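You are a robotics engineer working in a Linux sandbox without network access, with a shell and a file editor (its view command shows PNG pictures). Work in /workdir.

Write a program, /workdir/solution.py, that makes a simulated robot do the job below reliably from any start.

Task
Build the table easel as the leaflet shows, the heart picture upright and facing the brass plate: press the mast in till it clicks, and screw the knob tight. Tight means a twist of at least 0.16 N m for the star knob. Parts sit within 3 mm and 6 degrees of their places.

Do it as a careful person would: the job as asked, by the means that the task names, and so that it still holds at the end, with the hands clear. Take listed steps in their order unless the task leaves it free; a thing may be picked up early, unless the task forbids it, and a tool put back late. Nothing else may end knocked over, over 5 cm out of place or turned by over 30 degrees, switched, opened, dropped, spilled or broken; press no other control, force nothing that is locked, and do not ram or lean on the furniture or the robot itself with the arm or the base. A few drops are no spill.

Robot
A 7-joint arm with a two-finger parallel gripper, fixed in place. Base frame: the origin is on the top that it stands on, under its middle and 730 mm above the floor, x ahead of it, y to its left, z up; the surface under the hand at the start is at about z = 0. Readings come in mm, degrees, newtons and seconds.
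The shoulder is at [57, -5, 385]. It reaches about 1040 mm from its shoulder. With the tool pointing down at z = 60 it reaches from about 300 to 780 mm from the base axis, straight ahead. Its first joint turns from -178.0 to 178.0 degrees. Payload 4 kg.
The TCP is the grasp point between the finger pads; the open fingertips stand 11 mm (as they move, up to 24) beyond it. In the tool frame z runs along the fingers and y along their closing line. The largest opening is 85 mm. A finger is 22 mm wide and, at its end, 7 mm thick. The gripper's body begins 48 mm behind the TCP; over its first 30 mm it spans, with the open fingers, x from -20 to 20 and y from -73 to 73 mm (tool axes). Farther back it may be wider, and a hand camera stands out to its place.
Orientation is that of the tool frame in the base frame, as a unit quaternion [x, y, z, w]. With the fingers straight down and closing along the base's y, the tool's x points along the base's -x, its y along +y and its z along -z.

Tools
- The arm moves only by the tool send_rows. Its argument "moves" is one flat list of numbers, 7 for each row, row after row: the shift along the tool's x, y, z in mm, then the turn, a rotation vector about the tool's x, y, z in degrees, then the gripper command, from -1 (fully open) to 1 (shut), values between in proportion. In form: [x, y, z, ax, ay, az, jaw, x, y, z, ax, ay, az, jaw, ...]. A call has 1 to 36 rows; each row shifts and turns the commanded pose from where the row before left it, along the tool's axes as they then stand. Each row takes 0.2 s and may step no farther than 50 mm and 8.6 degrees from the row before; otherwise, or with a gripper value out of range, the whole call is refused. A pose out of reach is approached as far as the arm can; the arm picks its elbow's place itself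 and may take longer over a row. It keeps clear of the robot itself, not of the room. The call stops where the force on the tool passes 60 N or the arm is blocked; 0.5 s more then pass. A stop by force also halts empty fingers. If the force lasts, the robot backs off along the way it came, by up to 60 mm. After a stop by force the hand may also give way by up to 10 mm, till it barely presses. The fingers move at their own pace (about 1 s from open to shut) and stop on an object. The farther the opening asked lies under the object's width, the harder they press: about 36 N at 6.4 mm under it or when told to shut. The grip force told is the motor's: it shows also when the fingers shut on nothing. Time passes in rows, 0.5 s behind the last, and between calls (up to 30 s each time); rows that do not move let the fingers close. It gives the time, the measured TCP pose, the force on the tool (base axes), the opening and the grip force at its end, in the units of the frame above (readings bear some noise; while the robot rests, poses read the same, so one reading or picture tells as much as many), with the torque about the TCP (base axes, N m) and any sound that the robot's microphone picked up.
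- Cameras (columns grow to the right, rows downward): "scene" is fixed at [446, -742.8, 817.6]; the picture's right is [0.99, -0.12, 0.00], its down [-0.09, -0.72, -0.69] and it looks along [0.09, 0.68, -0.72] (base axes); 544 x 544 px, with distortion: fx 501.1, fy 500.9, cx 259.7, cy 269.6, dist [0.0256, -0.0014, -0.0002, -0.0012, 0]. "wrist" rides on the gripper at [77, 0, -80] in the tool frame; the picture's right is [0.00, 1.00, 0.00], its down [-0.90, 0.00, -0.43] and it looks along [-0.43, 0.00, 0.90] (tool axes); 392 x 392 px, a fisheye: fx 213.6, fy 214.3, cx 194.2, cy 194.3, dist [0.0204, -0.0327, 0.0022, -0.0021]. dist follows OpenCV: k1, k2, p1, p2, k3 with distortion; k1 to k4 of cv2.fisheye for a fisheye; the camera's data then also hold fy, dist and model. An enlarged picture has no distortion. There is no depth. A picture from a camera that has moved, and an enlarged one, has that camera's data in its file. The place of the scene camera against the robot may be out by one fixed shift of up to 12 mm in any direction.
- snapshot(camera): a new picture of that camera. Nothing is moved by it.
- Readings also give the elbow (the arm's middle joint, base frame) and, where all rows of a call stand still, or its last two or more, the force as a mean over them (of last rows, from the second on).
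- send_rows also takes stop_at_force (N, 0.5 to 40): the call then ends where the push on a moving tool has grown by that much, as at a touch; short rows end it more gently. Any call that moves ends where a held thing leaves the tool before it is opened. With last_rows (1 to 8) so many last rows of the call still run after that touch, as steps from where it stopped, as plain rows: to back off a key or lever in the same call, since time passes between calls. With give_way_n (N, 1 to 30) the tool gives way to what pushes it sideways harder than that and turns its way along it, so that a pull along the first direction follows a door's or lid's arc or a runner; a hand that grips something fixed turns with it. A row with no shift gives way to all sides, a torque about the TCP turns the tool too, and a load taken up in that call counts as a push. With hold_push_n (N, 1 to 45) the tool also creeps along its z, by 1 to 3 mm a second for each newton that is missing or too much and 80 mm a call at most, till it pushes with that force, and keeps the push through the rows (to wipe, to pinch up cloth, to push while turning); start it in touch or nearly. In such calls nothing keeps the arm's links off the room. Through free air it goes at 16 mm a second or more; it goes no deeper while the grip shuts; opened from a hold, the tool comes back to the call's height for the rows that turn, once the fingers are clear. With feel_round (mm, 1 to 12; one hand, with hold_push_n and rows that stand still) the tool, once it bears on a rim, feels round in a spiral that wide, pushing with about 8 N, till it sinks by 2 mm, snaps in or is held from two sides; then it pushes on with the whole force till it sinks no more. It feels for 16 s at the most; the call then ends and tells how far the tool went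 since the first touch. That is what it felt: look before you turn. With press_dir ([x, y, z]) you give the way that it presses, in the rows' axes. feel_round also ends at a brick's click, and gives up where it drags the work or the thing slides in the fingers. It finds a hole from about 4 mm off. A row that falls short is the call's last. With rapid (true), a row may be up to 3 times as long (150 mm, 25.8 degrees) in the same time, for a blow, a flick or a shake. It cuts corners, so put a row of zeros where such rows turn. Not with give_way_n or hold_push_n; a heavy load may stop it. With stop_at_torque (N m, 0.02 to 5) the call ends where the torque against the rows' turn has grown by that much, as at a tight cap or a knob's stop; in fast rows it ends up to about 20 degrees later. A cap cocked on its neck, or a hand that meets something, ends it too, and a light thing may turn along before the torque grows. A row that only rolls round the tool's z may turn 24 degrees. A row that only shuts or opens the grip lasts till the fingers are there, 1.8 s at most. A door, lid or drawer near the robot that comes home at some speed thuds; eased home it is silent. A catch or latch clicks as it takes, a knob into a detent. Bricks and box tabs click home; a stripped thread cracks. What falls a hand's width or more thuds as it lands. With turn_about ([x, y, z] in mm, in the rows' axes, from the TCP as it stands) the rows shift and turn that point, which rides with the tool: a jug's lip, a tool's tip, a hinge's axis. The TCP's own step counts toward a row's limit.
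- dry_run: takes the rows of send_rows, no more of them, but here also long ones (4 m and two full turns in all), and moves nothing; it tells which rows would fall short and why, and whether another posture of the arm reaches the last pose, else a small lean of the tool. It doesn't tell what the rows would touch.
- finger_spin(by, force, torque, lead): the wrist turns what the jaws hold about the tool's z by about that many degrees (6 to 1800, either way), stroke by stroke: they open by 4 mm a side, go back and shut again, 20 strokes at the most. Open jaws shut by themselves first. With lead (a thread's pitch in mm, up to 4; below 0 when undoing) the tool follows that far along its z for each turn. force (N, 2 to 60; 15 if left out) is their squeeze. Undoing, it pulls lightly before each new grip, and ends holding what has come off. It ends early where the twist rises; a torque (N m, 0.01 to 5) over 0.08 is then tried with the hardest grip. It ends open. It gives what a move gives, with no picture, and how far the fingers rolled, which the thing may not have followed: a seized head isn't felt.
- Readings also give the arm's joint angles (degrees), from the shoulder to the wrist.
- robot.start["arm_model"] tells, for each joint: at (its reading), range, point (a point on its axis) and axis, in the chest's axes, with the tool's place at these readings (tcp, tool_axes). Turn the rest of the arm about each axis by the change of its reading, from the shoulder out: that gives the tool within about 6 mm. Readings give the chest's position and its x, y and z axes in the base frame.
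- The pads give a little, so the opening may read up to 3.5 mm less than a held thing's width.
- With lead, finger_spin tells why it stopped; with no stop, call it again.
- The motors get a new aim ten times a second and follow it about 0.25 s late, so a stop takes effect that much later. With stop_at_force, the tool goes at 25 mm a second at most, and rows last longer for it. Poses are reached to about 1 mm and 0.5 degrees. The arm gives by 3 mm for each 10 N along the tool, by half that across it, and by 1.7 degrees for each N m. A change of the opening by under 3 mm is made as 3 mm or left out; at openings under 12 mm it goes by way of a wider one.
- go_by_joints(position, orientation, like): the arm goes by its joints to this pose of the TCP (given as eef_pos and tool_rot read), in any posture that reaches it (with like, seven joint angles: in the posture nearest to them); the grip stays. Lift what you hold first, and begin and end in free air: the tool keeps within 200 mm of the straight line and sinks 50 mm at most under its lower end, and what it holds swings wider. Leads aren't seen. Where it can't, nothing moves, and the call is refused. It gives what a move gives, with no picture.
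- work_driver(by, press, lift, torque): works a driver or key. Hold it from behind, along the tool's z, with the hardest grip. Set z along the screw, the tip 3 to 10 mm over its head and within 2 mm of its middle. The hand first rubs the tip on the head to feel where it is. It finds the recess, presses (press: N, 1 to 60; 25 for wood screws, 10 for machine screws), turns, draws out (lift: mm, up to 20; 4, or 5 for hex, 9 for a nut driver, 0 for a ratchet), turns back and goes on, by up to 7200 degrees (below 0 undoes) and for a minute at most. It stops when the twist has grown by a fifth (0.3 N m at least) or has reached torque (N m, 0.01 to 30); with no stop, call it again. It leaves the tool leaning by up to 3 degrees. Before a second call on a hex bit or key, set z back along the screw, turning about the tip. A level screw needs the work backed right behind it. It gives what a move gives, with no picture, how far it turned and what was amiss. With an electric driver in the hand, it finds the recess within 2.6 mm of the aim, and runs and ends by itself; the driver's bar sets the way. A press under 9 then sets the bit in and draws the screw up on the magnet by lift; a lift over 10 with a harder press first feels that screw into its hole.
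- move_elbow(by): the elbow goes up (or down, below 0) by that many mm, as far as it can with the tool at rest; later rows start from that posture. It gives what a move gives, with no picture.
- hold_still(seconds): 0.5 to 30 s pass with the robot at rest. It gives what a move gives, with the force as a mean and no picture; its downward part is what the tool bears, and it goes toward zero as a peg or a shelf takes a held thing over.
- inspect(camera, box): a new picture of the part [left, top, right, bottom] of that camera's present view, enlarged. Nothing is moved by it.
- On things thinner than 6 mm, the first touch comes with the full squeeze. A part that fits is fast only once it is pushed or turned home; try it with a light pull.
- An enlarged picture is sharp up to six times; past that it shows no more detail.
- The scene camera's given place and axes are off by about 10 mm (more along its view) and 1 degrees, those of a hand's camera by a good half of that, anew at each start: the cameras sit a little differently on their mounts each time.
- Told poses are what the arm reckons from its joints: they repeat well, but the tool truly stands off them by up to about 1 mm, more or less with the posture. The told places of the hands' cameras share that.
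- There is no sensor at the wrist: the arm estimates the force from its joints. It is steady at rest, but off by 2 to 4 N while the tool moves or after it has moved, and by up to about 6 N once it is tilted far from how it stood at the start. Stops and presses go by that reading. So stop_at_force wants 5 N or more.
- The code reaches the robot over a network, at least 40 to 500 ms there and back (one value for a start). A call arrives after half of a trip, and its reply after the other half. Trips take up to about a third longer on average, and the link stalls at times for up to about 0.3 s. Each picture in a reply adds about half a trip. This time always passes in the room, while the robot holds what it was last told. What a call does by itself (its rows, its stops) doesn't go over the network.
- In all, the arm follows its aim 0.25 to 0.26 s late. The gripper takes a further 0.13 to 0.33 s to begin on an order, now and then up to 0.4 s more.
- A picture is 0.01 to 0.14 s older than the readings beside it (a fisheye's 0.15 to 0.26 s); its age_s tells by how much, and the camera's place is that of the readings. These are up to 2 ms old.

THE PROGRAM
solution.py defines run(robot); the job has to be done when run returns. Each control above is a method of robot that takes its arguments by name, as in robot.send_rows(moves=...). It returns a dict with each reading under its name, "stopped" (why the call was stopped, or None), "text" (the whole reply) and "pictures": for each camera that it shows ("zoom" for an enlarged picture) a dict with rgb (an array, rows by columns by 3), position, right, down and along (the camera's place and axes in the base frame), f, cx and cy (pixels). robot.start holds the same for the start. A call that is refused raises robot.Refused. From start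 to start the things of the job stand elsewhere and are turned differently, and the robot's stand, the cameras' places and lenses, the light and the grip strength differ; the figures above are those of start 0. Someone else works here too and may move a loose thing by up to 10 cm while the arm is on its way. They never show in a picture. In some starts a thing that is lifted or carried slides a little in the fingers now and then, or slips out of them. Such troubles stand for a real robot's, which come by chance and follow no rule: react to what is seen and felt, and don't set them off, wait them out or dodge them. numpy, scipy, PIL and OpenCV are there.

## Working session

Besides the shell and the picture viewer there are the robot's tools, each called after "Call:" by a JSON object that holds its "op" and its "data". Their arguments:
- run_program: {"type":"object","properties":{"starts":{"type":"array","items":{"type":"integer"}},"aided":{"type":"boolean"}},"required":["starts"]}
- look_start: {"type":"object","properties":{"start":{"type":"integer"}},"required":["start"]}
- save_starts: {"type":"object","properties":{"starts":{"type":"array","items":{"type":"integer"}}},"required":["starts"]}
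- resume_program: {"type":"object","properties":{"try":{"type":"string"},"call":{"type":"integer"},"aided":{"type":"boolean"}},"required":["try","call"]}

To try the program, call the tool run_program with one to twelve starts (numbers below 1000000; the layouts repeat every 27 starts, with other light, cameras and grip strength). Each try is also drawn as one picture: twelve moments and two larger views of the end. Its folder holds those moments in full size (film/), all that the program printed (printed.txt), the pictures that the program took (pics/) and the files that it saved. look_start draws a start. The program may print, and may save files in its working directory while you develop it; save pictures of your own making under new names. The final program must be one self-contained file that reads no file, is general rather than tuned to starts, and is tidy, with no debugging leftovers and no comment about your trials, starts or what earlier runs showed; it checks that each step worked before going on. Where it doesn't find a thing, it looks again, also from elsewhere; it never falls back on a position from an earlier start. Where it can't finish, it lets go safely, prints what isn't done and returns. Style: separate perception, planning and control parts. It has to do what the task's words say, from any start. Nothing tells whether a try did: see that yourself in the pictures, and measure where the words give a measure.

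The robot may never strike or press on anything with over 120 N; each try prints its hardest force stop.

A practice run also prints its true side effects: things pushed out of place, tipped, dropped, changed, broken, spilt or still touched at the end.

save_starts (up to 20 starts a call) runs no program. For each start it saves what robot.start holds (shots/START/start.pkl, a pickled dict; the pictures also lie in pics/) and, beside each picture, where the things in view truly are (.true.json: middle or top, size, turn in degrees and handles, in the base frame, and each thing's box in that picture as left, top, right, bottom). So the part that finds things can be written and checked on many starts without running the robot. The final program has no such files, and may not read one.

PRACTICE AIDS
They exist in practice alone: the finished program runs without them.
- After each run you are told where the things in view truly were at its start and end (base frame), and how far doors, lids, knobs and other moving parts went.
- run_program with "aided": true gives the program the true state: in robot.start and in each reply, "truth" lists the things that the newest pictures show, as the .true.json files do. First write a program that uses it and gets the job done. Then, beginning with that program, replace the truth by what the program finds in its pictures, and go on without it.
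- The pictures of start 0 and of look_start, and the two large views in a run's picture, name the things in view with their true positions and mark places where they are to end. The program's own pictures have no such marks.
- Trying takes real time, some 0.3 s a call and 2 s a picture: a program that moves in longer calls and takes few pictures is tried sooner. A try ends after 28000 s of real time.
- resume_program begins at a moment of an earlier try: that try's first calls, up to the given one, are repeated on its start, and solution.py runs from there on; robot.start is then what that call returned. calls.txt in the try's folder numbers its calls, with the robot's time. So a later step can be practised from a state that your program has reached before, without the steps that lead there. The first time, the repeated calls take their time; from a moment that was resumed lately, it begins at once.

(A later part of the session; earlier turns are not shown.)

```bash
cd /workdir && ls && wc -l src/*.py && cat build.py dev_log.py dev_noscrew.py && cat src/a_base.py src/b_shapes.py
```

```text
D.pkl
D2.pkl
D3.pkl
build.py
cal.py
dev_log.py
dev_motion.py
dev_noscrew.py
dev_phys.py
dev_survey.py
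dev_t.py
dims.py
dims2.py
dims3.py
explore_common.py
fake.py
hand_view.py
lay.py
lib.py
mont.py
pics
runs
shots
solution.py
src
start0
t.py
t2.py
t3.py
v
   92 src/a_base.py
  254 src/b_shapes.py
  257 src/c_vision.py
   79 src/d_arm.py
   79 src/e_scene.py
  185 src/f_grasps.py
  104 src/g_body.py
  214 src/h_eyes.py
  204 src/i_job.py
 1468 total
import glob,sys
s=''.join(open(f).read() for f in sorted(glob.glob('/workdir/src/[a-y]_*.py')))
for f in sys.argv[1:]: s+='\n\n'+open(f).read()
open('/workdir/solution.py','w').write(s); compile(s,'s','exec'); print(len(s.splitlines()),'lines')
# ---- development wrapper ----
import pickle,time,os,traceback,builtins
np.set_printoptions(precision=1,suppress=True,linewidth=200)
_L=open('log.txt','w'); _S={'truth':{},'views':[],'t':0}
SCREW=globals().get('SCREW',True)
NM={'foot':'easel foot','mast':'easel mast','ledge':'easel ledge','picture':'heart picture','top holder':'top holder','star knob':'star knob'}
def L(*a): builtins.print(f"{_S['t']:5.0f}",*a,file=_L,flush=True)
def print(*a):
    L('PRINT',*a)
    if 'is in place' not in str(a[0]): builtins.print(f"{_S['t']:.0f}s",*a)
def err(shape,at):
    t=_S['truth'].get(NM.get(shape.name))
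    if t is None or at is None: return ''
    return f"err {apply(at,shape.middle)-t['centre']} yaw {(azimuth(at[:3,0])-t['yaw']+180/shape.turns)%(360/shape.turns)-180/shape.turns:.1f} tilt {angle(at[:3,2],Z):.1f}/{t['tilt']}"
_search=search
def search(views,shape,*a,**k):
    t0=time.process_time(); m,at=_search(views,shape,*a,**k)
    L(f"  search {shape.name} n={len(views)} v{len(_S['views'])-1} {m:.2f}",None if at is None else apply(at,shape.middle),err(shape,at),f"{time.process_time()-t0:.0f}s"); _S['views'][-1][2].append((shape.name,at)); return m,at
_me=mount_error
def mount_error(*a):
    r=_me(*a); L('  mount',to_vector(r[0]),'misfit',round(r[2],1),err(FOOT,r[1])); return r
def wrap(cls,name,after):
    f=getattr(cls,name)
    def g(s,*a,**k):
        pre=(s.body.held.pose if getattr(getattr(s,'body',None),'held',None) else None); r=f(s,*a,**k); after(s,a,r,pre); return r
    setattr(cls,name,g)
def _w(s,a,r,pre): _S['views'].append(({'rgb':r.rgb.astype('u1'),'f':r.lens[0,0],'cx':r.lens[0,2],'cy':r.lens[1,2],'right':r.told[:3,0],'down':r.told[:3,1],'along':r.told[:3,2],'position':r.told[:3,3]},(s.mount_error,s.body.tool,s.body.opening,[(t.shape.name,t.pose) for t in s.scene.things()],[(t.shape.name,t.pose) for t in s.body.cargo]),[])); _S['v']=r
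wrap(Eyes,'window',_w)
def _h(s,a,r,pre):
    c=s.body.cargo[0]; P=pose(position=apply(pre,c.shape.middle)); _S['views'][-1][2].append((c.shape.name,c.pose))
    L(f"  in hand v{len(_S['views'])-1}",to_vector(inverse(P)@s.body.held.pose@inverse(pre)@P),_S['v'].rate(c.shape,c.pose[None],.3)[:,0].round(2).tolist(),err(c.shape,c.pose))
wrap(Eyes,'look_in_hand',_h)
def _e(s,a,r,pre):
    F=s.scene.parts[FOOT].pose; _S['views'][-1][2][:]=[(h.name,s.scene.parts[h].pose) for h in [FOOT]+s.scene.seated]
    L('  easel',err(FOOT,F),*[f"{h.name} {to_vector(inverse(F@STEPS[h][0])@s.scene.parts[h].pose)}" for h in s.scene.seated])
wrap(Eyes,'look_at_easel',_e)
def _s(s,a,r,pre):
    p=s.scene.parts[a[0]].pose; _S['views'][-1][2].append((a[0].name,p))
    L(f"  sits v{len(_S['views'])-1}",r,to_vector(inverse(s.scene.parts[FOOT].pose@a[1])@p),f"{score([_S['v']],a[0],p[None],.3,s.scene.things(a[0]))[0]:.2f}",err(a[0],p))
wrap(Eyes,'sits',_s)
wrap(Handling,'grasp',lambda s,a,r,p:L('GRASP',s.shape.name,apply(r[0],Z*(fingertip(r[1])-8)),f"lean {angle((a[0]@r[0])[:3,2],-Z):.0f} w{r[1]} +{r[2]}"))
wrap(Handling,'destination',lambda s,a,r,p:L('DEST',r[0][:3,3],r[1]))
_line=Body.line
def line(s,goal,speed=200,**k):
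    d=gap(s.tool,goal)[0]
    try: return _line(s,goal,speed,**k)
    finally: L(f"    line {d:.0f}",k or '','off',(s.tool-goal)[:3,3],f"{gap(s.tool,goal)[1]:.1f} F",s.force,(s.reading['stopped'] or '')[:70],s.reading.get('heard') or '')
Body.line=line
if not SCREW:
    def _scr(s):
        s.ease(4); s.scene.parts[KNOB],s.body.held=s.body.cargo[0],None; s.TIGHT_HEIGHT=201.3
        s.body.call("finger_spin",by=60,force=15,torque=s.TWIST,lead=s.LEAD)
    Builder.screw=_scr
_run=run
def run(robot):
    class R:
        Refused=robot.Refused; start=robot.start
        def __getattr__(s,k):
            def f(**a):
                try: r=getattr(robot,k)(**a)
                except robot.Refused as e: L('    REFUSED',k,e); raise
                _S['t']=r.get('clock',_S['t'])
                for t in r.get('truth',[]): _S['truth'][t['name']]=t
                if k=='go_by_joints': L('    swing',np.array(r['eef_pos']).round(),np.array(r['joint angles']).round(),'dq',np.abs(np.array(r['joint angles'])-a['like']).max().round(),r['stopped'] or '',r.get('heard') or '')
                elif k=='finger_spin': L('    spin',r['eef_pos'],r['stopped'],'|',' '.join(l for l in r['text'].splitlines() if 'roll' in l)[:250])
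                elif k=='send_rows' and not any(a['moves'][:6]): L('    grip',r['gripper_width'],r['grasp_force'],r['contact_force'],r.get('heard') or '')
                return r
            return f
    try: _run(R())
    except Exception: L(traceback.format_exc()); builtins.print(traceback.format_exc()[-500:])
    pickle.dump(_S['views'],open('views.pkl','wb'))
SCREW=False
"""Builds the table easel: mast, ledge, heart picture, top holder and star knob, in this order.

Lengths are in mm and angles in degrees; poses are 4 x 4 matrices in the base frame.
"""
import functools
import itertools

import cv2
import numpy as np
from scipy.optimize import least_squares
from scipy.spatial.transform import Rotation

# ======================================================================================
# Geometry
# ======================================================================================

X, Y, Z = np.eye(3)


def unit(v):
    v = np.asarray(v, float)
    return v / np.maximum(np.linalg.norm(v, axis=-1, keepdims=True), 1e-12)


def pose(rotation=np.eye(3), position=(0, 0, 0)):
    rotation, position = np.asarray(rotation, float), np.asarray(position, float)
    out = np.zeros(np.broadcast_shapes(rotation.shape[:-2], position.shape[:-1]) + (4, 4))
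    out[..., :3, :3], out[..., :3, 3], out[..., 3, 3] = rotation, position, 1
    return out


def shift(x=0.0, y=0.0, z=0.0):
    return pose(position=(x, y, z))


def turn(axis, degrees):
    vectors = np.multiply.outer(np.asarray(degrees, float), axis)
    return pose(Rotation.from_rotvec(vectors, degrees=True).as_matrix())


def from_vector(v):
    """The pose for a shift and a rotation vector."""
    v = np.asarray(v, float)
    return pose(Rotation.from_rotvec(v[..., 3:], degrees=True).as_matrix(), v[..., :3])


def to_vector(t):
    return np.concatenate([t[..., :3, 3], Rotation.from_matrix(t[..., :3, :3]).as_rotvec(degrees=True)], -1)


def inverse(t):
    back = np.swapaxes(t[..., :3, :3], -1, -2)
    return pose(back, -(back @ t[..., :3, 3:])[..., 0])


def apply(t, points):
    """Carries points by one pose, or by each of a stack of poses."""
    points = np.asarray(points, float)
    if points.ndim == 1:
        return t[..., :3, :3] @ points + t[..., :3, 3]
    return points @ np.swapaxes(t[..., :3, :3], -1, -2) + t[..., None, :3, 3]


def gap(a, b):
    """The distance and the angle between two poses."""
    v = to_vector(inverse(a) @ b)
    return np.linalg.norm(v[..., :3], axis=-1), np.linalg.norm(v[..., 3:], axis=-1)


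def angle(a, b):
    return np.degrees(np.arccos(np.clip(np.sum(unit(a) * unit(b), -1), -1, 1)))


def heading(degrees):
    return np.array([np.cos(np.radians(degrees)), np.sin(np.radians(degrees)), 0.0])


def azimuth(v):
    return np.degrees(np.arctan2(v[..., 1], v[..., 0]))


def frame(z, y, origin=(0, 0, 0)):
    """The pose with this z axis and, as nearly as can be, this y axis."""
    z = unit(z)
    x = unit(np.cross(y, z))
    return pose(np.stack([x, np.cross(z, x), z], -1), origin)


def between(a, b, parts):
    """Poses on the straight way from a to b."""
    parts = np.asarray(parts, float)[:, None]
    return a @ from_vector(parts * to_vector(inverse(a) @ b))


# ======================================================================================
# The things: each in its own frame, with z up from its underside and its front to -y.
# A box is (x0, x1, y0, y1, z0, z1).
# ======================================================================================

def loop(corners):
    corners = np.array(corners, float)
    return list(np.stack([corners, np.roll(corners, -1, 0)], 1))


def outline(x0, x1, y0, y1, z):
    return loop([(x0, y0, z), (x1, y0, z), (x1, y1, z), (x0, y1, z)])


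def ring(radius, z, sides=8, lobes=0.0):
    return loop([heading(a) * (radius - lobes * np.cos(np.radians(6 * a))) + z * Z
                 for a in np.arange(sides) * 360 / sides])


def wires(box):
    low, high = outline(*box[:5]), outline(*box[:4], box[5])
    return low + high + [np.array([a[0], b[0]]) for a, b in zip(low, high)]


def mouth(x0, x1, y0, y1, z, bevel):
    """The two rims of a bevelled hole; a bevel below 0 is that of a hole in an underside."""
    b = abs(bevel)
    return outline(x0 - b, x1 + b, y0 - b, y1 + b, z) + outline(x0, x1, y0, y1, z - bevel)


def carve(box, *holes):
    """Boxes that fill what the holes leave of a box."""
    pieces = [box]
    for hole in holes:
        whole, pieces = pieces, []
        for rest in map(list, whole):
            if any(rest[k] >= hole[k + 1] or rest[k + 1] <= hole[k] for k in (0, 2, 4)):
                pieces.append(rest)
                continue
            for k in (0, 2, 4):
                pieces += [rest[:k] + [a, b] + rest[k + 2:]
                           for a, b in ((rest[k], hole[k]), (hole[k + 1], rest[k + 1])) if a < b]
                rest[k:k + 2] = max(rest[k], hole[k]), min(rest[k + 1], hole[k + 1])
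    return pieces


def skin(box, spacing, faces_only=False):
    """Points all over a box."""
    low, high = np.array(box[::2], float), np.array(box[1::2], float)
    ticks = [np.r_[0, (np.arange(n) + 0.5) / n, 1] for n in np.ceil((high - low) / spacing)]
    grid = np.stack(np.meshgrid(*ticks), -1).reshape(-1, 3)
    sides = np.isin(grid, (0, 1)).sum(1)
    return low + (high - low) * grid[sides == 1 if faces_only else sides >= 1]


def behind(boxes, eye, points):
    """Which of the points the boxes hide from the eye."""
    ray = (points - eye)[:, None] + 1e-9
    a, b = (boxes[:, ::2] + 0.3 - eye) / ray, (boxes[:, 1::2] - 0.3 - eye) / ray
    enter, leave = np.minimum(a, b).max(2), np.maximum(a, b).min(2)
    return ((enter < leave) & (enter < 1) & (leave > 0)).any(1)


def along(edges, spacing):
    """Evenly spread points on edges, with the edges' directions."""
    spans = edges[:, 1] - edges[:, 0]
    lengths = np.linalg.norm(spans, axis=1)
    ends = np.cumsum(lengths / spacing)
    at = np.arange(0.5, ends[-1])
    k = np.searchsorted(ends, at)
    return edges[k, 1] - spans[k] * ((ends[k] - at) / (lengths / spacing)[k])[:, None], unit(spans[k])


class Shape:
    """A rigid form: the boxes that it fills, its edges, and its colours as (material, box) pairs.

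    It looks the same at so many turns about its z axis.
    """

    def __init__(self, name, boxes, edges=(), paint=(), turns=1):
        self.turns = turns
        self.name, self.boxes, self.edges, self.paint = name, np.array(boxes, float), list(edges), list(paint)
        self.low, self.high = self.boxes[:, ::2].min(0), self.boxes[:, 1::2].max(0)
        self.middle, self.radius = (self.low + self.high) / 2, np.linalg.norm(self.high - self.low) / 2
        self.corners = np.array(list(itertools.product(*zip(self.low, self.high))))

    def joined(self, other):
        return Shape(self.name, [*self.boxes, *other.boxes], self.edges + other.edges, self.paint + other.paint, self.turns)

    def points(self):
        return np.unique(np.vstack([skin(box, 12) for box in self.boxes]).round(), axis=0)

    def marks(self):
        """A sparse likeness: points on edges, their directions, coloured spots and their materials."""
        edges = np.array(self.edges)
        points, directions = along(edges, np.linalg.norm(edges[:, 1] - edges[:, 0], axis=1).sum() / 140)
        spots, materials = [], []
        for material in dict.fromkeys(m for m, _ in self.paint):
            some = np.vstack([skin(box, self.radius / 6, True) for m, box in self.paint if m == material])
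            some = some[np.any([~behind(self.boxes, self.middle + 2000 * d, some) for d in (X, -X, Y, -Y, Z, -Z)], 0)]
            spots += list(np.random.default_rng(0).permutation(some)[:24])
            materials += [list(MATERIALS).index(material)] * (len(spots) - len(materials))
        return points, directions, np.array(spots), np.array(materials)

    def sight(self):
        """Which marks show, by the elevation and the azimuth of the eye in steps of 10 degrees."""
        points = np.vstack([self.marks[0], self.marks[2]])
        eyes = [[turn(Z, a)[:3, :3] @ turn(Y, -e)[:3, 0] for a in range(-175, 180, 10)] for e in range(-85, 90, 10)]
        return np.array([[~behind(self.boxes, self.middle + 9 * self.radius * e, points) for e in row] for row in eyes])


class Thing:
    """A shape at a pose."""

    def __init__(self, shape, at):
        self.shape, self.pose = shape, at

    @property
    def middle(self):
        return apply(self.pose, self.shape.middle)

    @property
    def corners(self):
        return apply(self.pose, self.shape.corners)

    def hides(self, eye, points):
        back = inverse(self.pose)
        return behind(self.shape.boxes, apply(back, eye), apply(back, points))

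    def distance(self, points):
        """How far the nearest of the points is from the thing, if that is under 50 mm."""
        points = points[np.linalg.norm(points - self.middle, axis=1) < self.shape.radius + 50]
        local, boxes = apply(inverse(self.pose), points)[:, None], self.shape.boxes
        out = np.maximum(boxes[:, ::2] - local, local - boxes[:, 1::2])
        return (np.linalg.norm(np.maximum(out, 0), axis=2) + np.minimum(out.max(2), 0)).min(initial=50)


def block(name, material, box):
    return Shape(name, [box], wires(box), [(material, box)])


def foot_shape():
    slab, top, plate = (-89.6, 89.6, -59.6, 59.6, 0, 26), (-40, 40, -18, 40, 26, 52), (-30, 30, -50, -34, 25, 26.8)
    wood = carve(top, (-12.3, 12.3, 11.7, 28.3, 30, 52))
    edges = wires(slab) + wires(top) + outline(*plate[:4], 26.7) + mouth(-11.3, 11.3, 12.7, 27.3, 52, 1.5)
    paint = [("walnut", box) for box in wood] + [("granite", slab), ("yellow", plate)]
    return Shape("foot", [slab, plate] + wood, edges, paint)


def mast_shape():
    body = (-11, 11, -7, 7, 0, 162)
    edges = wires(body) + outline(-9, 9, -5, 5, 164) + ring(3.3, 172)
    return Shape("mast", [body, (-9, 9, -5, 5, 161, 164), (-3, 3, -3, 3, 163, 172)], edges, [("beech", body)], 2)


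def ledge_shape():
    body = (-70, 70, -26.4, 26.4, 0, 18)
    wood = carve(body, (-12.4, 12.4, 2.1, 18.9, 0, 18), (-60, 60, -21, -2.2, 12, 18))
    edges = (wires(body) + mouth(-11.4, 11.4, 3.1, 17.9, 18, 1.5) + mouth(-11.4, 11.4, 3.1, 17.9, 0, -1.5)
             + mouth(-59.2, 59.2, -20.1, -3.1, 18, 1.5) + outline(-59.2, 59.2, -20.1, -3.1, 12))
    return Shape("ledge", wood, edges, [("beech", box) for box in wood])


def picture_shape():
    body = (-58.5, 58.5, -8, 8, 0, 117)
    edges = wires(body)
    for y in (-8, 8):
        edges += loop([(-49.5, y, 9), (49.5, y, 9), (49.5, y, 108), (-49.5, y, 108)])
    paint = [("beech", box) for box in carve(body, (-49.5, 49.5, -8, 8, 9, 108))] + [("yellow", (-49, 49, 7, 8, 9, 108))]
    for row, keys in enumerate((".#.#.", "#####", "#####", ".###.", "..#..")):
        for column, key in enumerate(keys):
            x, z = 19.8 * (column - 2), 58.5 + 19.8 * (2 - row)
            paint.append(("red" if key == "#" else "white", (x - 1, x + 1, -8, -7, z - 1, z + 1)))
    return Shape("picture", [body], edges, paint)


def holder_shape():
    wood = carve((-28, 28, -26.5, 26.5, 0, 18), (-12.6, 12.6, 1.9, 19.1, 0, 18), (-28, 28, -21, -2.2, 0, 6))
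    side = [(-26.5, 18), (-26.5, 0), (-22.1, 0), (-20.1, 2), (-20.1, 6), (-3.1, 6), (-3.1, 2), (-1.1, 0),
            (26.5, 0), (26.5, 18)]
    edges = loop([(-28, *p) for p in side]) + loop([(28, *p) for p in side])
    edges += [np.array([(-28, *p), (28, *p)]) for p in side]
    edges += mouth(-11.4, 11.4, 3.1, 17.9, 18, 2) + mouth(-11.4, 11.4, 3.1, 17.9, 0, -2)
    return Shape("top holder", wood, edges, [("walnut", box) for box in wood])


def knob_shape():
    star = [(-x, x, -y, y, 8, 21) for x, y in ((13.5, 8), (9, 11), (3, 15))]
    edges = ring(15, 8, 24, 1.1) + ring(15, 19.5, 24, 1.1)
    return Shape("star knob", star + [(-6.5, 6.5, -6.5, 6.5, 0, 9)], edges, [("black", box) for box in star], 6)


def leaflet_shape():
    """The card lies in the frame's xy plane; steps below it enclose its prop."""
    card = (-210, 210, 0, 305, -2, 0)
    prop = [(-209, 209, 0.6 * d, 305 - 1.2 * d, -d - 42, -d) for d in (1, 42, 83, 124)]
    return Shape("leaflet", [card] + prop, outline(*card[:4], 0), [("white", card)])


@functools.lru_cache(None)
def hand_shape(opening):
    """The gripper with its cameras, in the tool's frame."""
    pad = opening / 2
    tip = fingertip(opening)
    finger = [(-11, 11, pad, pad + 7, tip - 38, tip), (-8.5, 8.5, pad + 6, pad + 14, tip - 40, tip - 4),
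              (-15, 15, pad + 2, pad + 27, tip - 52, tip - 34), (-20, 20, 0.72 * pad + 1, pad + 32, -49, tip - 42)]
    body = [(-20, 20, -75, 75, -98, -48), (-32, 32, -42, 42, -107, -70), (-42, 42, -42, 42, -200, -106),
            (-57, -32, -18, 18, -125, -86), (62, 100, -15, 15, -121, -87), (34, 81, -48, 48, -173, -142)]
    return Shape("hand", finger + [(x0, x1, -y1, -y0, z0, z1) for x0, x1, y0, y1, z0, z1 in finger] + body)


def fingertip(opening):
    """How far the fingers reach beyond the TCP; they swing on links 57 mm long."""
    return np.sqrt(57.15 ** 2 - (opening / 2 - 5.6) ** 2) - 33.15


# The ranges of log(red / green), of log(green / blue) and of log(brightness / brightness of the picture).
MATERIALS = {
    "beech": ((0.15, 0.45), (0.30, 0.80), (-1.2, 1.0)),
    "walnut": ((0.20, 0.60), (0.10, 0.40), (-2.0, -0.3)),
    "granite": ((-0.08, 0.15), (-0.08, 0.15), (-1.2, 0.3)),
    "yellow": ((0.00, 0.45), (0.45, 3.00), (-1.2, 1.0)),
    "red": ((0.45, 3.00), (-0.30, 0.40), (-2.0, 0.3)),
    "white": ((-0.08, 0.15), (-0.08, 0.15), (-0.4, 1.5)),
    "black": ((-0.08, 0.15), (-0.12, 0.10), (-3.0, -0.6)),
    "felt": ((-0.30, 0.00), (-0.05, 0.25), (-1.5, 0.3)),
}

FOOT, MAST, LEDGE, PICTURE, HOLDER, KNOB = (
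    make() for make in (foot_shape, mast_shape, ledge_shape, picture_shape, holder_shape, knob_shape))
LEAFLET, LEAFLET_LEAN = leaflet_shape(), turn(X, 59)
MAT = Shape("mat", [(-125, 125, -120, 120, 0, 9)], outline(-125, 125, -120, 120, 9), [("felt", (-125, 125, -120, 120, 8, 9))], 2)
RACKS = {MAST: block("stand", "beech", (-25, 25, -20, 20, 0, 24)),
         PICTURE: block("rails", "beech", (-40, 40, 8.9, 21, 0, 20)).joined(block("", "beech", (-40, 40, -21, -8.9, 0, 20)))}

# The order of the leaflet. Each part's seat in the foot's frame, the part that it goes on or in, and
# how far above its seat it first meets that.
STEPS = {MAST: (shift(0, 20, 30), FOOT, 22), LEDGE: (shift(0, 9.5, 52), MAST, 150), PICTURE: (shift(0, -2.1, 64), LEDGE, 6),
         HOLDER: (shift(0, 9.5, 175), MAST, 27), KNOB: (shift(0, 20, 201.5), MAST, 1)}

# The ways that a part can lie; the first is upright.
SIDES = [np.eye(4), turn(X, 90), turn(X, -90), turn(X, 180), turn(Y, 90), turn(Y, -90)]
RESTS = {FOOT: SIDES[:1], MAST: [SIDES[0], SIDES[1], SIDES[4]], LEDGE: SIDES, PICTURE: SIDES, HOLDER: SIDES,
         KNOB: [SIDES[0], SIDES[3], SIDES[1], turn(X, 65)]}

# The robot's own plate, column and post.
POST = np.array([-65, 165])
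PEDESTAL = Thing(Shape("pedestal", [(-125, 125, -150, 235, 0, 105), (5, 115, -55, 55, 0, 440),
                                    (POST[0] - 40, POST[0] + 40, POST[1] - 40, POST[1] + 40, 0, 1100)]), np.eye(4))
```

```bash
cd /workdir && cat src/c_vision.py src/d_arm.py
```

```text
# ======================================================================================
# Perception
# ======================================================================================

def blur(image, sigma):
    return cv2.GaussianBlur(image, (0, 0), sigma)


def lookup(image, pixels):
    pixels = np.asarray(pixels, np.float32)
    return cv2.remap(image, pixels[..., 0], pixels[..., 1], cv2.INTER_LINEAR, borderMode=cv2.BORDER_REPLICATE)


class View:
    """An enlarged picture of the wrist camera."""

    def __init__(self, picture, mount_error, hand):
        self.rgb, self.size, self.hand = picture["rgb"].astype(np.float32), len(picture["rgb"]), hand
        self.lens = np.array([[picture["f"], 0, picture["cx"]], [0, picture["f"], picture["cy"]], [0, 0, 1]])
        self.told = pose(np.c_[picture["right"], picture["down"], picture["along"]], picture["position"])
        red, green, blue = np.moveaxis(blur(self.rgb, 0.7), 2, 0)
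        self.tone = np.dstack([(red + green + blue) / 3, 1.5 * (red - green), 1.5 * (green - blue)])
        self.settle(mount_error)

    def settle(self, mount_error, *covers):
        """Sets where the camera truly was, and blanks out the hand and other covers."""
        self.pose, self.fields = self.told @ mount_error, {}
        self.open = np.pad(np.ones((self.size - 6, self.size - 6), np.float32), 3)
        for thing in (self.hand, *covers):
            for box in thing.shape.boxes:
                points = apply(inverse(self.pose) @ thing.pose, skin(box, 25))
                points = points[points[:, 2] > 15] @ self.lens.T
                if len(points):
                    cv2.fillConvexPoly(self.open, cv2.convexHull((points[:, :2] / points[:, 2:]).astype(np.int32)), 0)

    def project(self, points):
        """The pixels of points, and how many pixels a millimetre spans there."""
        p = apply(inverse(self.pose), points) @ self.lens.T
        depth = np.maximum(p[..., 2], 1)
        return p[..., :2] / depth[..., None], self.lens[0, 0] / depth

    def shows(self, points, margin=0.0):
        pixels, scale = self.project(points)
        return np.abs(pixels - self.size / 2).max(-1) < self.size / 2 + margin * np.minimum(scale, 5)

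    def colours(self):
        red, green, blue = np.moveaxis(np.log(blur(self.rgb, 1.2) + 12), 2, 0)
        bright = (red + green + blue) / 3
        return np.dstack([red - green, green - blue, bright - np.percentile(bright, 85)])

    def likeness(self):
        """How much each pixel looks like each material."""
        ranges = np.array(list(MATERIALS.values()), np.float32)[:, None, None]
        inside = np.minimum(self.colours - ranges[..., 0], ranges[..., 1] - self.colours) / np.float32([0.08, 0.1, 0.4])
        return np.clip(1 + inside, 0, 1).prod(-1)

    def field(self, scale):
        """The way that edges run (as a doubled angle) within about so many pixels, and whether a pixel counts."""
        level = int(np.clip(round(2 * np.log2(scale)), 0, 10))
        if level not in self.fields:
            scale = 2 ** (level / 2)
            tone = blur(self.tone, 0.2 + scale / 8)
            dy, dx = np.gradient(tone, axis=(0, 1)) / (tone[..., :1] + 30)
            xx, yy, xy = (dx * dx).sum(2), (dy * dy).sum(2), (dx * dy).sum(2)
            way = np.dstack([yy - xx, -2 * xy]) * (self.open / (xx + yy + FAINT ** 2))[..., None]
            way = (blur(way, scale) - 0.7 * blur(way, 3 * scale)) * (1 + 0.8 * scale)
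            way /= np.sqrt(0.5 + (way ** 2).sum(2, keepdims=True))
            self.fields[level] = np.dstack([way, self.open]).astype(np.float32)
        return self.fields[level]

    def rate(self, shape, poses, slack, shown=True):
        """For a stack of poses: the evidence of edges within the slack, that of colours, and the share in sight."""
        points, directions, spots, materials = shape.marks
        n, local = len(points), inverse(self.pose) @ poses
        eye = unit(inverse(local)[:, :3, 3] - shape.middle)
        facing = shape.sight[(np.degrees(np.arcsin(eye[:, 2])) / 10.01 + 9).astype(int), (azimuth(eye) / 10.01 + 18).astype(int)]
        m = (self.lens @ local[:, :3]).astype(np.float32).swapaxes(0, 1).reshape(-1, 4)
        u, v, depth = (m[:, :3] @ np.float32(np.vstack([points, spots]).T) + m[:, 3:]).reshape(3, len(poses), -1)
        depth = np.maximum(depth, 1)
        u, v = u / depth, v / depth
        du, dv, dz = (m[:, :3] @ np.float32(directions.T)).reshape(3, len(poses), -1)
        du, dv = du - u[:, :n] * dz, dv - v[:, :n] * dz
        length = np.sqrt(du * du + dv * dv) + 1e-3
        field = cv2.remap(self.field(slack * self.lens[0, 0] / depth[:, 0].mean()), u, v, cv2.INTER_LINEAR)
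        counted = facing * shown * field[..., 2]
        edge = (counted[:, :n] * (field[:, :n, 0] * (du * du - dv * dv) + field[:, :n, 1] * 2 * du * dv) / length).sum(1)
        whole = (facing[:, :n] * length).sum(1) + 1
        share = (counted[:, :n] * length).sum(1) / whole
        rows, columns = (np.clip(w[:, n:], 0, self.size - 1).astype(int) for w in (v, u))
        colour = (self.likeness[materials, rows, columns] * counted[:, n:]).sum(1) / (counted[:, n:].sum(1) + 0.5)
        return np.array([edge / whole, colour * share, share])


FAINT = 0.03


def hidden(view, things, points):
    return np.any([thing.hides(view.pose[:3, 3], points) for thing in things], 0)


def find_edges(view, pixels, normals, slack):
    """How far along the normals the picture's edges lie from these pixels, and how clear they are."""
    reach = np.ceil(2.5 * slack) + 1
    across = np.arange(-reach, reach + 0.1, 0.5)
    grid = pixels[:, None, None] + across[:, None, None] * normals[:, None, None]
    grid = grid + np.arange(-4, 5)[:, None] * (normals @ [[0, 1], [-1, 0]])[:, None, None]
    profile = lookup(view.tone, grid.reshape(len(pixels), -1, 2)).reshape(len(pixels), len(across), -1, 3).mean(2)
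    steep = 2 * np.linalg.norm(np.gradient(profile, axis=1), axis=2) / (profile[..., :1].mean(1) + 30)
    peaks = (steep[:, 1:-1] >= steep[:, :-2]) & (steep[:, 1:-1] > steep[:, 2:])
    k = np.argmax(peaks * np.sqrt(steep[:, 1:-1]) * np.exp(-0.5 * (across[1:-1] / slack) ** 2), 1)
    rows = np.arange(len(pixels))
    a, b, c = (steep[rows, k + j] for j in range(3))
    offsets = across[k + 1] + 0.25 * np.clip((a - c) / np.minimum(a - 2 * b + c, -1e-9), -1, 1)
    return offsets, np.minimum(b / FAINT, 1) * peaks[rows, k]


def fit(views, things, others, spread, start=None, axes=np.eye(3)):
    """Lays the edges of things that move as one onto those in the views.

    The first thing is believed to be at its pose within the spread (along the axes, and about them at its middle).
    Returns its best pose and how firmly the views hold that (as an inverse covariance).
    """
    believed = pose(axes, things[0].middle)
    members = [(thing.shape, inverse(believed) @ thing.pose) for thing in things]
    now = believed if start is None else start @ inverse(members[0][1])
    edges = np.vstack([apply(at, np.array(shape.edges)) for shape, at in members])
    prior, firmness = np.diag(1 / np.square(spread)), np.zeros((6, 6))
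    for slack in (3, 2, 1.5, 1.2, 1):
        slopes, misses, weights = [np.zeros((0, 6))], [[]], [[]]
        for view in views:
            points, directions = along(edges, 8 / view.project(now[:3, 3])[1].clip(0.2, 8))
            pixels, scale = view.project(apply(now, points))
            tangents = view.project(apply(now, points + directions))[0] - pixels
            keep = (lookup(view.open, pixels[None])[0] > 0.9) & (np.linalg.norm(tangents, axis=1) > 0.2 * scale)
            keep &= ~hidden(view, others + [Thing(shape, now @ at) for shape, at in members], apply(now, points))
            if keep.any():
                points, pixels, normals = points[keep], pixels[keep], unit(tangents[keep]) @ [[0, 1], [-1, 0]]
                moves = [view.project(apply(now, points + 0.01 * axis))[0] - pixels for axis in (X, Y, Z)]
                pull = 100 * np.einsum("kij,ij->ik", moves, normals)
                offsets, clear = find_edges(view, pixels, normals, slack)
                slopes.append(np.c_[pull, np.radians(np.cross(points, pull))])
                misses.append(offsets)
                weights.append(clear ** 2 / (slack ** 2 + (0.2 * scale[keep]) ** 2))
        slopes, misses, weights = np.vstack(slopes), np.concatenate(misses), np.concatenate(weights)
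        step, drift = np.zeros(6), to_vector(inverse(believed) @ now)
        for _ in range(4):
            weighted = slopes.T * weights / (1 + ((misses - slopes @ step) / (0.6 * slack)) ** 2)
            firmness = weighted @ slopes
            step = np.linalg.solve(firmness + prior, weighted @ misses - prior @ drift)
        now = now @ from_vector(step)
    return now @ members[0][1], firmness


def score(views, shape, poses, slack, others=()):
    """How well the views show the shape at each of a stack of poses: from about 0 to 1.

    What the others hide is reckoned for the first pose.
    """
    sums, middles = np.zeros((3, len(poses))), apply(poses, shape.middle)
    for view in views:
        shown = ~hidden(view, others, apply(poses[0], np.vstack(shape.marks[::2])))
        near = np.flatnonzero(view.shows(middles, 0.8 * shape.radius))
        for k in range(0, len(near), 1500):
            sums[:, near[k:k + 1500]] += view.rate(shape, poses[near[k:k + 1500]], slack, shown)
    edge, colour = sums[0] / np.hypot(sums[2], 0.6), sums[1] / (sums[2] + 0.01)
    return edge * (0.3 + 0.7 * colour)


def distinct(shape, poses, scores, apart, count):
    """The indices of the best poses that differ by more than a distance."""
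    order = np.argsort(-scores)[:3000]
    corners, chosen = apply(poses[order], shape.corners[[0, 3, 5]]), []
    while len(order) and len(chosen) < count:
        chosen.append(order[0])
        keep = np.linalg.norm(corners - corners[0], axis=2).max(1) > apart
        order, corners = order[keep], corners[keep]
    return chosen


def climb(views, shape, seeds, spread, slack, others=(), axes=np.eye(3)):
    """Improves poses by random steps that shrink from the spread on."""
    random = np.random.default_rng(0)
    finest = 1.2 / max(view.project(apply(seeds[0], shape.middle))[1].clip(0.2, 8) for view in views)
    size = 1.0
    while True:
        steps = random.normal(size=(max(40, 500 // len(seeds)), 6)) * spread * size
        steps[0] = 0
        pivots = pose(axes, apply(seeds, shape.middle))[:, None]
        tries = pivots @ from_vector(steps) @ inverse(pivots) @ seeds[:, None]
        scores = score(views, shape, tries.reshape(-1, 4, 4), max(slack * size, finest), others).reshape(len(seeds), -1)
        seeds, scores = tries[np.arange(len(seeds)), scores.argmax(1)], scores.max(1)
        seeds = seeds[distinct(shape, seeds, scores, slack, max(4, int(0.7 * len(seeds))))]
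        size *= 0.75
        if slack * size < 0.6 * finest:
            return seeds


def resting(shape, rest):
    """The pose of a shape that lies in this way with its middle over the origin."""
    return shift(*-apply(rest, shape.middle)[:2], -apply(rest, shape.corners)[:, 2].min()) @ rest


def lay_out(views, shape, rest, sites, step):
    """Poses of a shape at rest on the sites, at all turns; sites that show none of its colours are left out."""
    rest = resting(shape, rest)
    middles, likely = sites + apply(rest, shape.middle), np.zeros(len(sites), bool)
    for view in views:
        pixels, scale = view.project(middles)
        near = view.shows(middles, shape.radius / 2)
        if near.any():
            tint = view.likeness[np.unique(shape.marks[3])].max(0) * view.open
            tint = blur(tint, min(30, shape.radius * np.median(scale[near]) / 5))
            likely[near] |= tint[tuple(pixels[near].astype(int).clip(0, view.size - 1).T[::-1])] > 0.15
    span = 360 / shape.turns if angle(rest[:3, 2], Z) < 1 else 360
    across = np.linalg.norm(np.ptp(apply(rest, shape.corners), axis=0)[:2])
    count = int(np.ceil(np.radians(span) * across / 2.4 / step))
    return (pose(position=sites[likely])[:, None] @ turn(Z, np.arange(count) * span / count) @ rest).reshape(-1, 4, 4)


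def search(views, shape, rests, ground, centre, radius, hints=(), others=()):
    """The best score and pose of a shape that lies somewhere within the radius."""
    step = 3 + 0.12 * np.prod(shape.high - shape.low) ** (1 / 3)
    ticks = np.arange(-radius, radius + 1, step)
    sites = np.stack(np.meshgrid(centre[0] + ticks, centre[1] + ticks, 0.0), -1).reshape(-1, 3)
    sites = sites[np.linalg.norm((sites - centre)[:, :2], axis=1) <= radius]
    sites[:, 2] = ground(sites)
    poses = np.concatenate([lay_out(views, shape, rest, sites, step) for rest in rests])
    if len(poses):
        poses = poses[distinct(shape, poses, score(views, shape, poses, 0.6 * step), 2 * step, 40)]
    poses = np.concatenate([np.reshape(hints, (-1, 4, 4)), poses])
    if not len(poses):
        return 0.0, None
    tilt = 5 if shape in (LEDGE, HOLDER) else 0.7
    spread = np.array([step / 2, step / 2, 2, tilt, tilt, np.degrees(step / shape.radius) / 2])
    poses = climb(views, shape, poses, spread, 0.6 * step)
    poses = [fit(views, [Thing(shape, at)], list(others), (5, 5, 4, tilt, tilt, 3))[0] for at in poses]
    return max(((score(views, shape, at[None], 0.5, others)[0], at) for at in poses), key=lambda found: found[0])


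def mount_error(sightings, foot):
    """How the camera truly sits on the hand, from views of the foot; also the foot's pose and the worst misfit."""
    def misfits(x):
        error, where = from_vector(x[:6]), foot.pose @ from_vector(x[6:])
        out = [x[:6] / (6, 6, 8, 0.7, 0.7, 0.7), np.degrees(where[:2, 2]) / 0.3]
        for view, seen, firmness in sightings:
            seen = Thing(FOOT, view.told @ error @ inverse(view.pose) @ seen)
            off = np.r_[apply(where, FOOT.middle) - seen.middle, to_vector(where @ inverse(seen.pose))[3:]]
            doubt = np.linalg.inv(firmness + 1e-3 * np.eye(6)) + np.diag(np.square([0.3, 0.3, 0.3, 0.1, 0.1, 0.1]))
            out.append(np.linalg.solve(np.linalg.cholesky(doubt), off))
        return np.concatenate(out)

    best = least_squares(misfits, np.zeros(12))
    return from_vector(best.x[:6]), foot.pose @ from_vector(best.x[6:]), np.abs(best.fun).max()


# ======================================================================================
# Planning
# ======================================================================================

class Arm:
    """Forward and inverse kinematics, from the model that the robot gives of itself."""

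    def __init__(self, start):
        model, chest = start["arm_model"], np.array(start["chest position"])
        self.points, self.axes = np.array(model["point"]) + chest, unit(model["axis"])
        self.tool = pose(Rotation.from_matrix(np.array(model["tool_axes"]).T).as_matrix(), model["tcp"] + chest)
        self.limits = np.array(model["range"])
        points, axes, self.tool = (v[0] for v in self.chain(-np.array([model["at"]])))
        self.points, self.axes = points, axes
        self.upper, self.fore = np.diff(points[[1, 3, 5], 2])
        self.wrist = self.tool[2, 3] - points[5, 2]
        self.shoulder = np.array([*points[0, :2], points[1, 2]])

    def chain(self, q):
        """Each joint's point and axis, and the tool's pose, for a stack of postures."""
        t, points, axes = np.tile(np.eye(4), (len(q), 1, 1)), [], []
        for point, axis, value in zip(self.points, self.axes, q.T):
            points.append(apply(t, point))
            axes.append(t[:, :3, :3] @ axis)
            step = turn(axis, value)
            step[:, :3, 3] = point - step[:, :3, :3] @ point
            t = t @ step
        return np.stack(points, 1), np.stack(axes, 1), t @ self.tool

    def guess(self, tools):
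        """Postures with the elbow up, for an arm without sideways offsets."""
        reach = tools[:, :3, 3] - self.wrist * tools[:, :3, 2] - self.shoulder
        cosine = (np.sum(reach ** 2, 1) - self.upper ** 2 - self.fore ** 2) / (2 * self.upper * self.fore)
        elbow = np.arccos(np.clip(cosine, -0.9, 0.99))
        pitch = np.arctan2(np.hypot(reach[:, 0], reach[:, 1]), reach[:, 2])
        pitch -= np.arctan2(self.fore * np.sin(elbow), self.upper + self.fore * np.cos(elbow))
        q = np.zeros((len(tools), 7))
        q[:, 0], q[:, 1], q[:, 3] = azimuth(reach), np.degrees(pitch), np.degrees(elbow)
        m = inverse(turn(Z, q[:, 0]) @ turn(Y, q[:, 1] + q[:, 3])) @ tools @ inverse(self.tool)
        q[:, 4] = -np.degrees(np.arctan2(m[:, 1, 2], m[:, 0, 2]))
        q[:, 5] = np.degrees(np.arccos(np.clip(m[:, 2, 2], -1, 1)))
        q[:, 6] = -np.degrees(np.arctan2(m[:, 2, 1], -m[:, 2, 0]))
        return q

    def solve(self, tools, swivel=0.0):
        """Postures for a stack of tool poses, and how many degrees each has to spare (below 0: none)."""
        q = self.guess(tools)
        q[:, 2] = swivel
        free = [0, 1, 3, 4, 5, 6]
        for _ in range(8):
            points, axes, now = self.chain(q)
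            error = np.c_[tools[:, :3, 3] - now[:, :3, 3], 5 * to_vector(tools @ inverse(now))[:, 3:]]
            slope = np.concatenate([np.radians(np.cross(axes, now[:, None, :3, 3] - points)), 5 * axes], 2)[:, free]
            step = np.linalg.solve(slope @ slope.swapaxes(1, 2) + 0.01 * np.eye(6), slope @ error[..., None])[..., 0]
            q[:, free] += step / np.maximum(1, np.abs(step).max(1, keepdims=True) / 25)
        q = (q + 180) % 360 - 180
        return q, np.where(np.linalg.norm(error, axis=1) < 1, self.spare(q, points), -99)

    def spare(self, q, points):
        """About how many degrees postures keep from joint limits, from stretched joints and from the robot's post."""
        limits = np.minimum(q - self.limits[:, 0], self.limits[:, 1] - q).min(1)
        forearm = np.linspace(points[:, 3, :2], points[:, 5, :2], 6)
        post = (np.linalg.norm(forearm - POST, axis=2).min(0) - 148) / 2
        return np.min([limits, q[:, 3] - 14, q[:, 5] - 8, post], 0)

    def reach(self, paths):
        """For each path of tool poses: its postures with the best swivel of the elbow, and the degrees to spare."""
        postures, best = np.zeros(paths.shape[:2] + (7,)), np.full(len(paths), -99.0)
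        wrists = np.linalg.norm(paths[..., :3, 3] - self.wrist * paths[..., :3, 2] - self.shoulder, axis=-1)
        for swivel in (0, 25, -25, 50, -50):
            todo = np.flatnonzero((best < 15) & (wrists.max(1) < self.upper + self.fore))
            if len(todo):
                q, spare = self.solve(paths[todo].reshape(-1, 4, 4), swivel)
                q, spare = q.reshape(len(todo), -1, 7), spare.reshape(len(todo), -1).min(1)
                better = (spare > best[todo] + 3) & (np.abs(np.diff(q, axis=1)).max((1, 2), initial=0) < 70)
                postures[todo[better]], best[todo[better]] = q[better], spare[better]
        return postures, best
```

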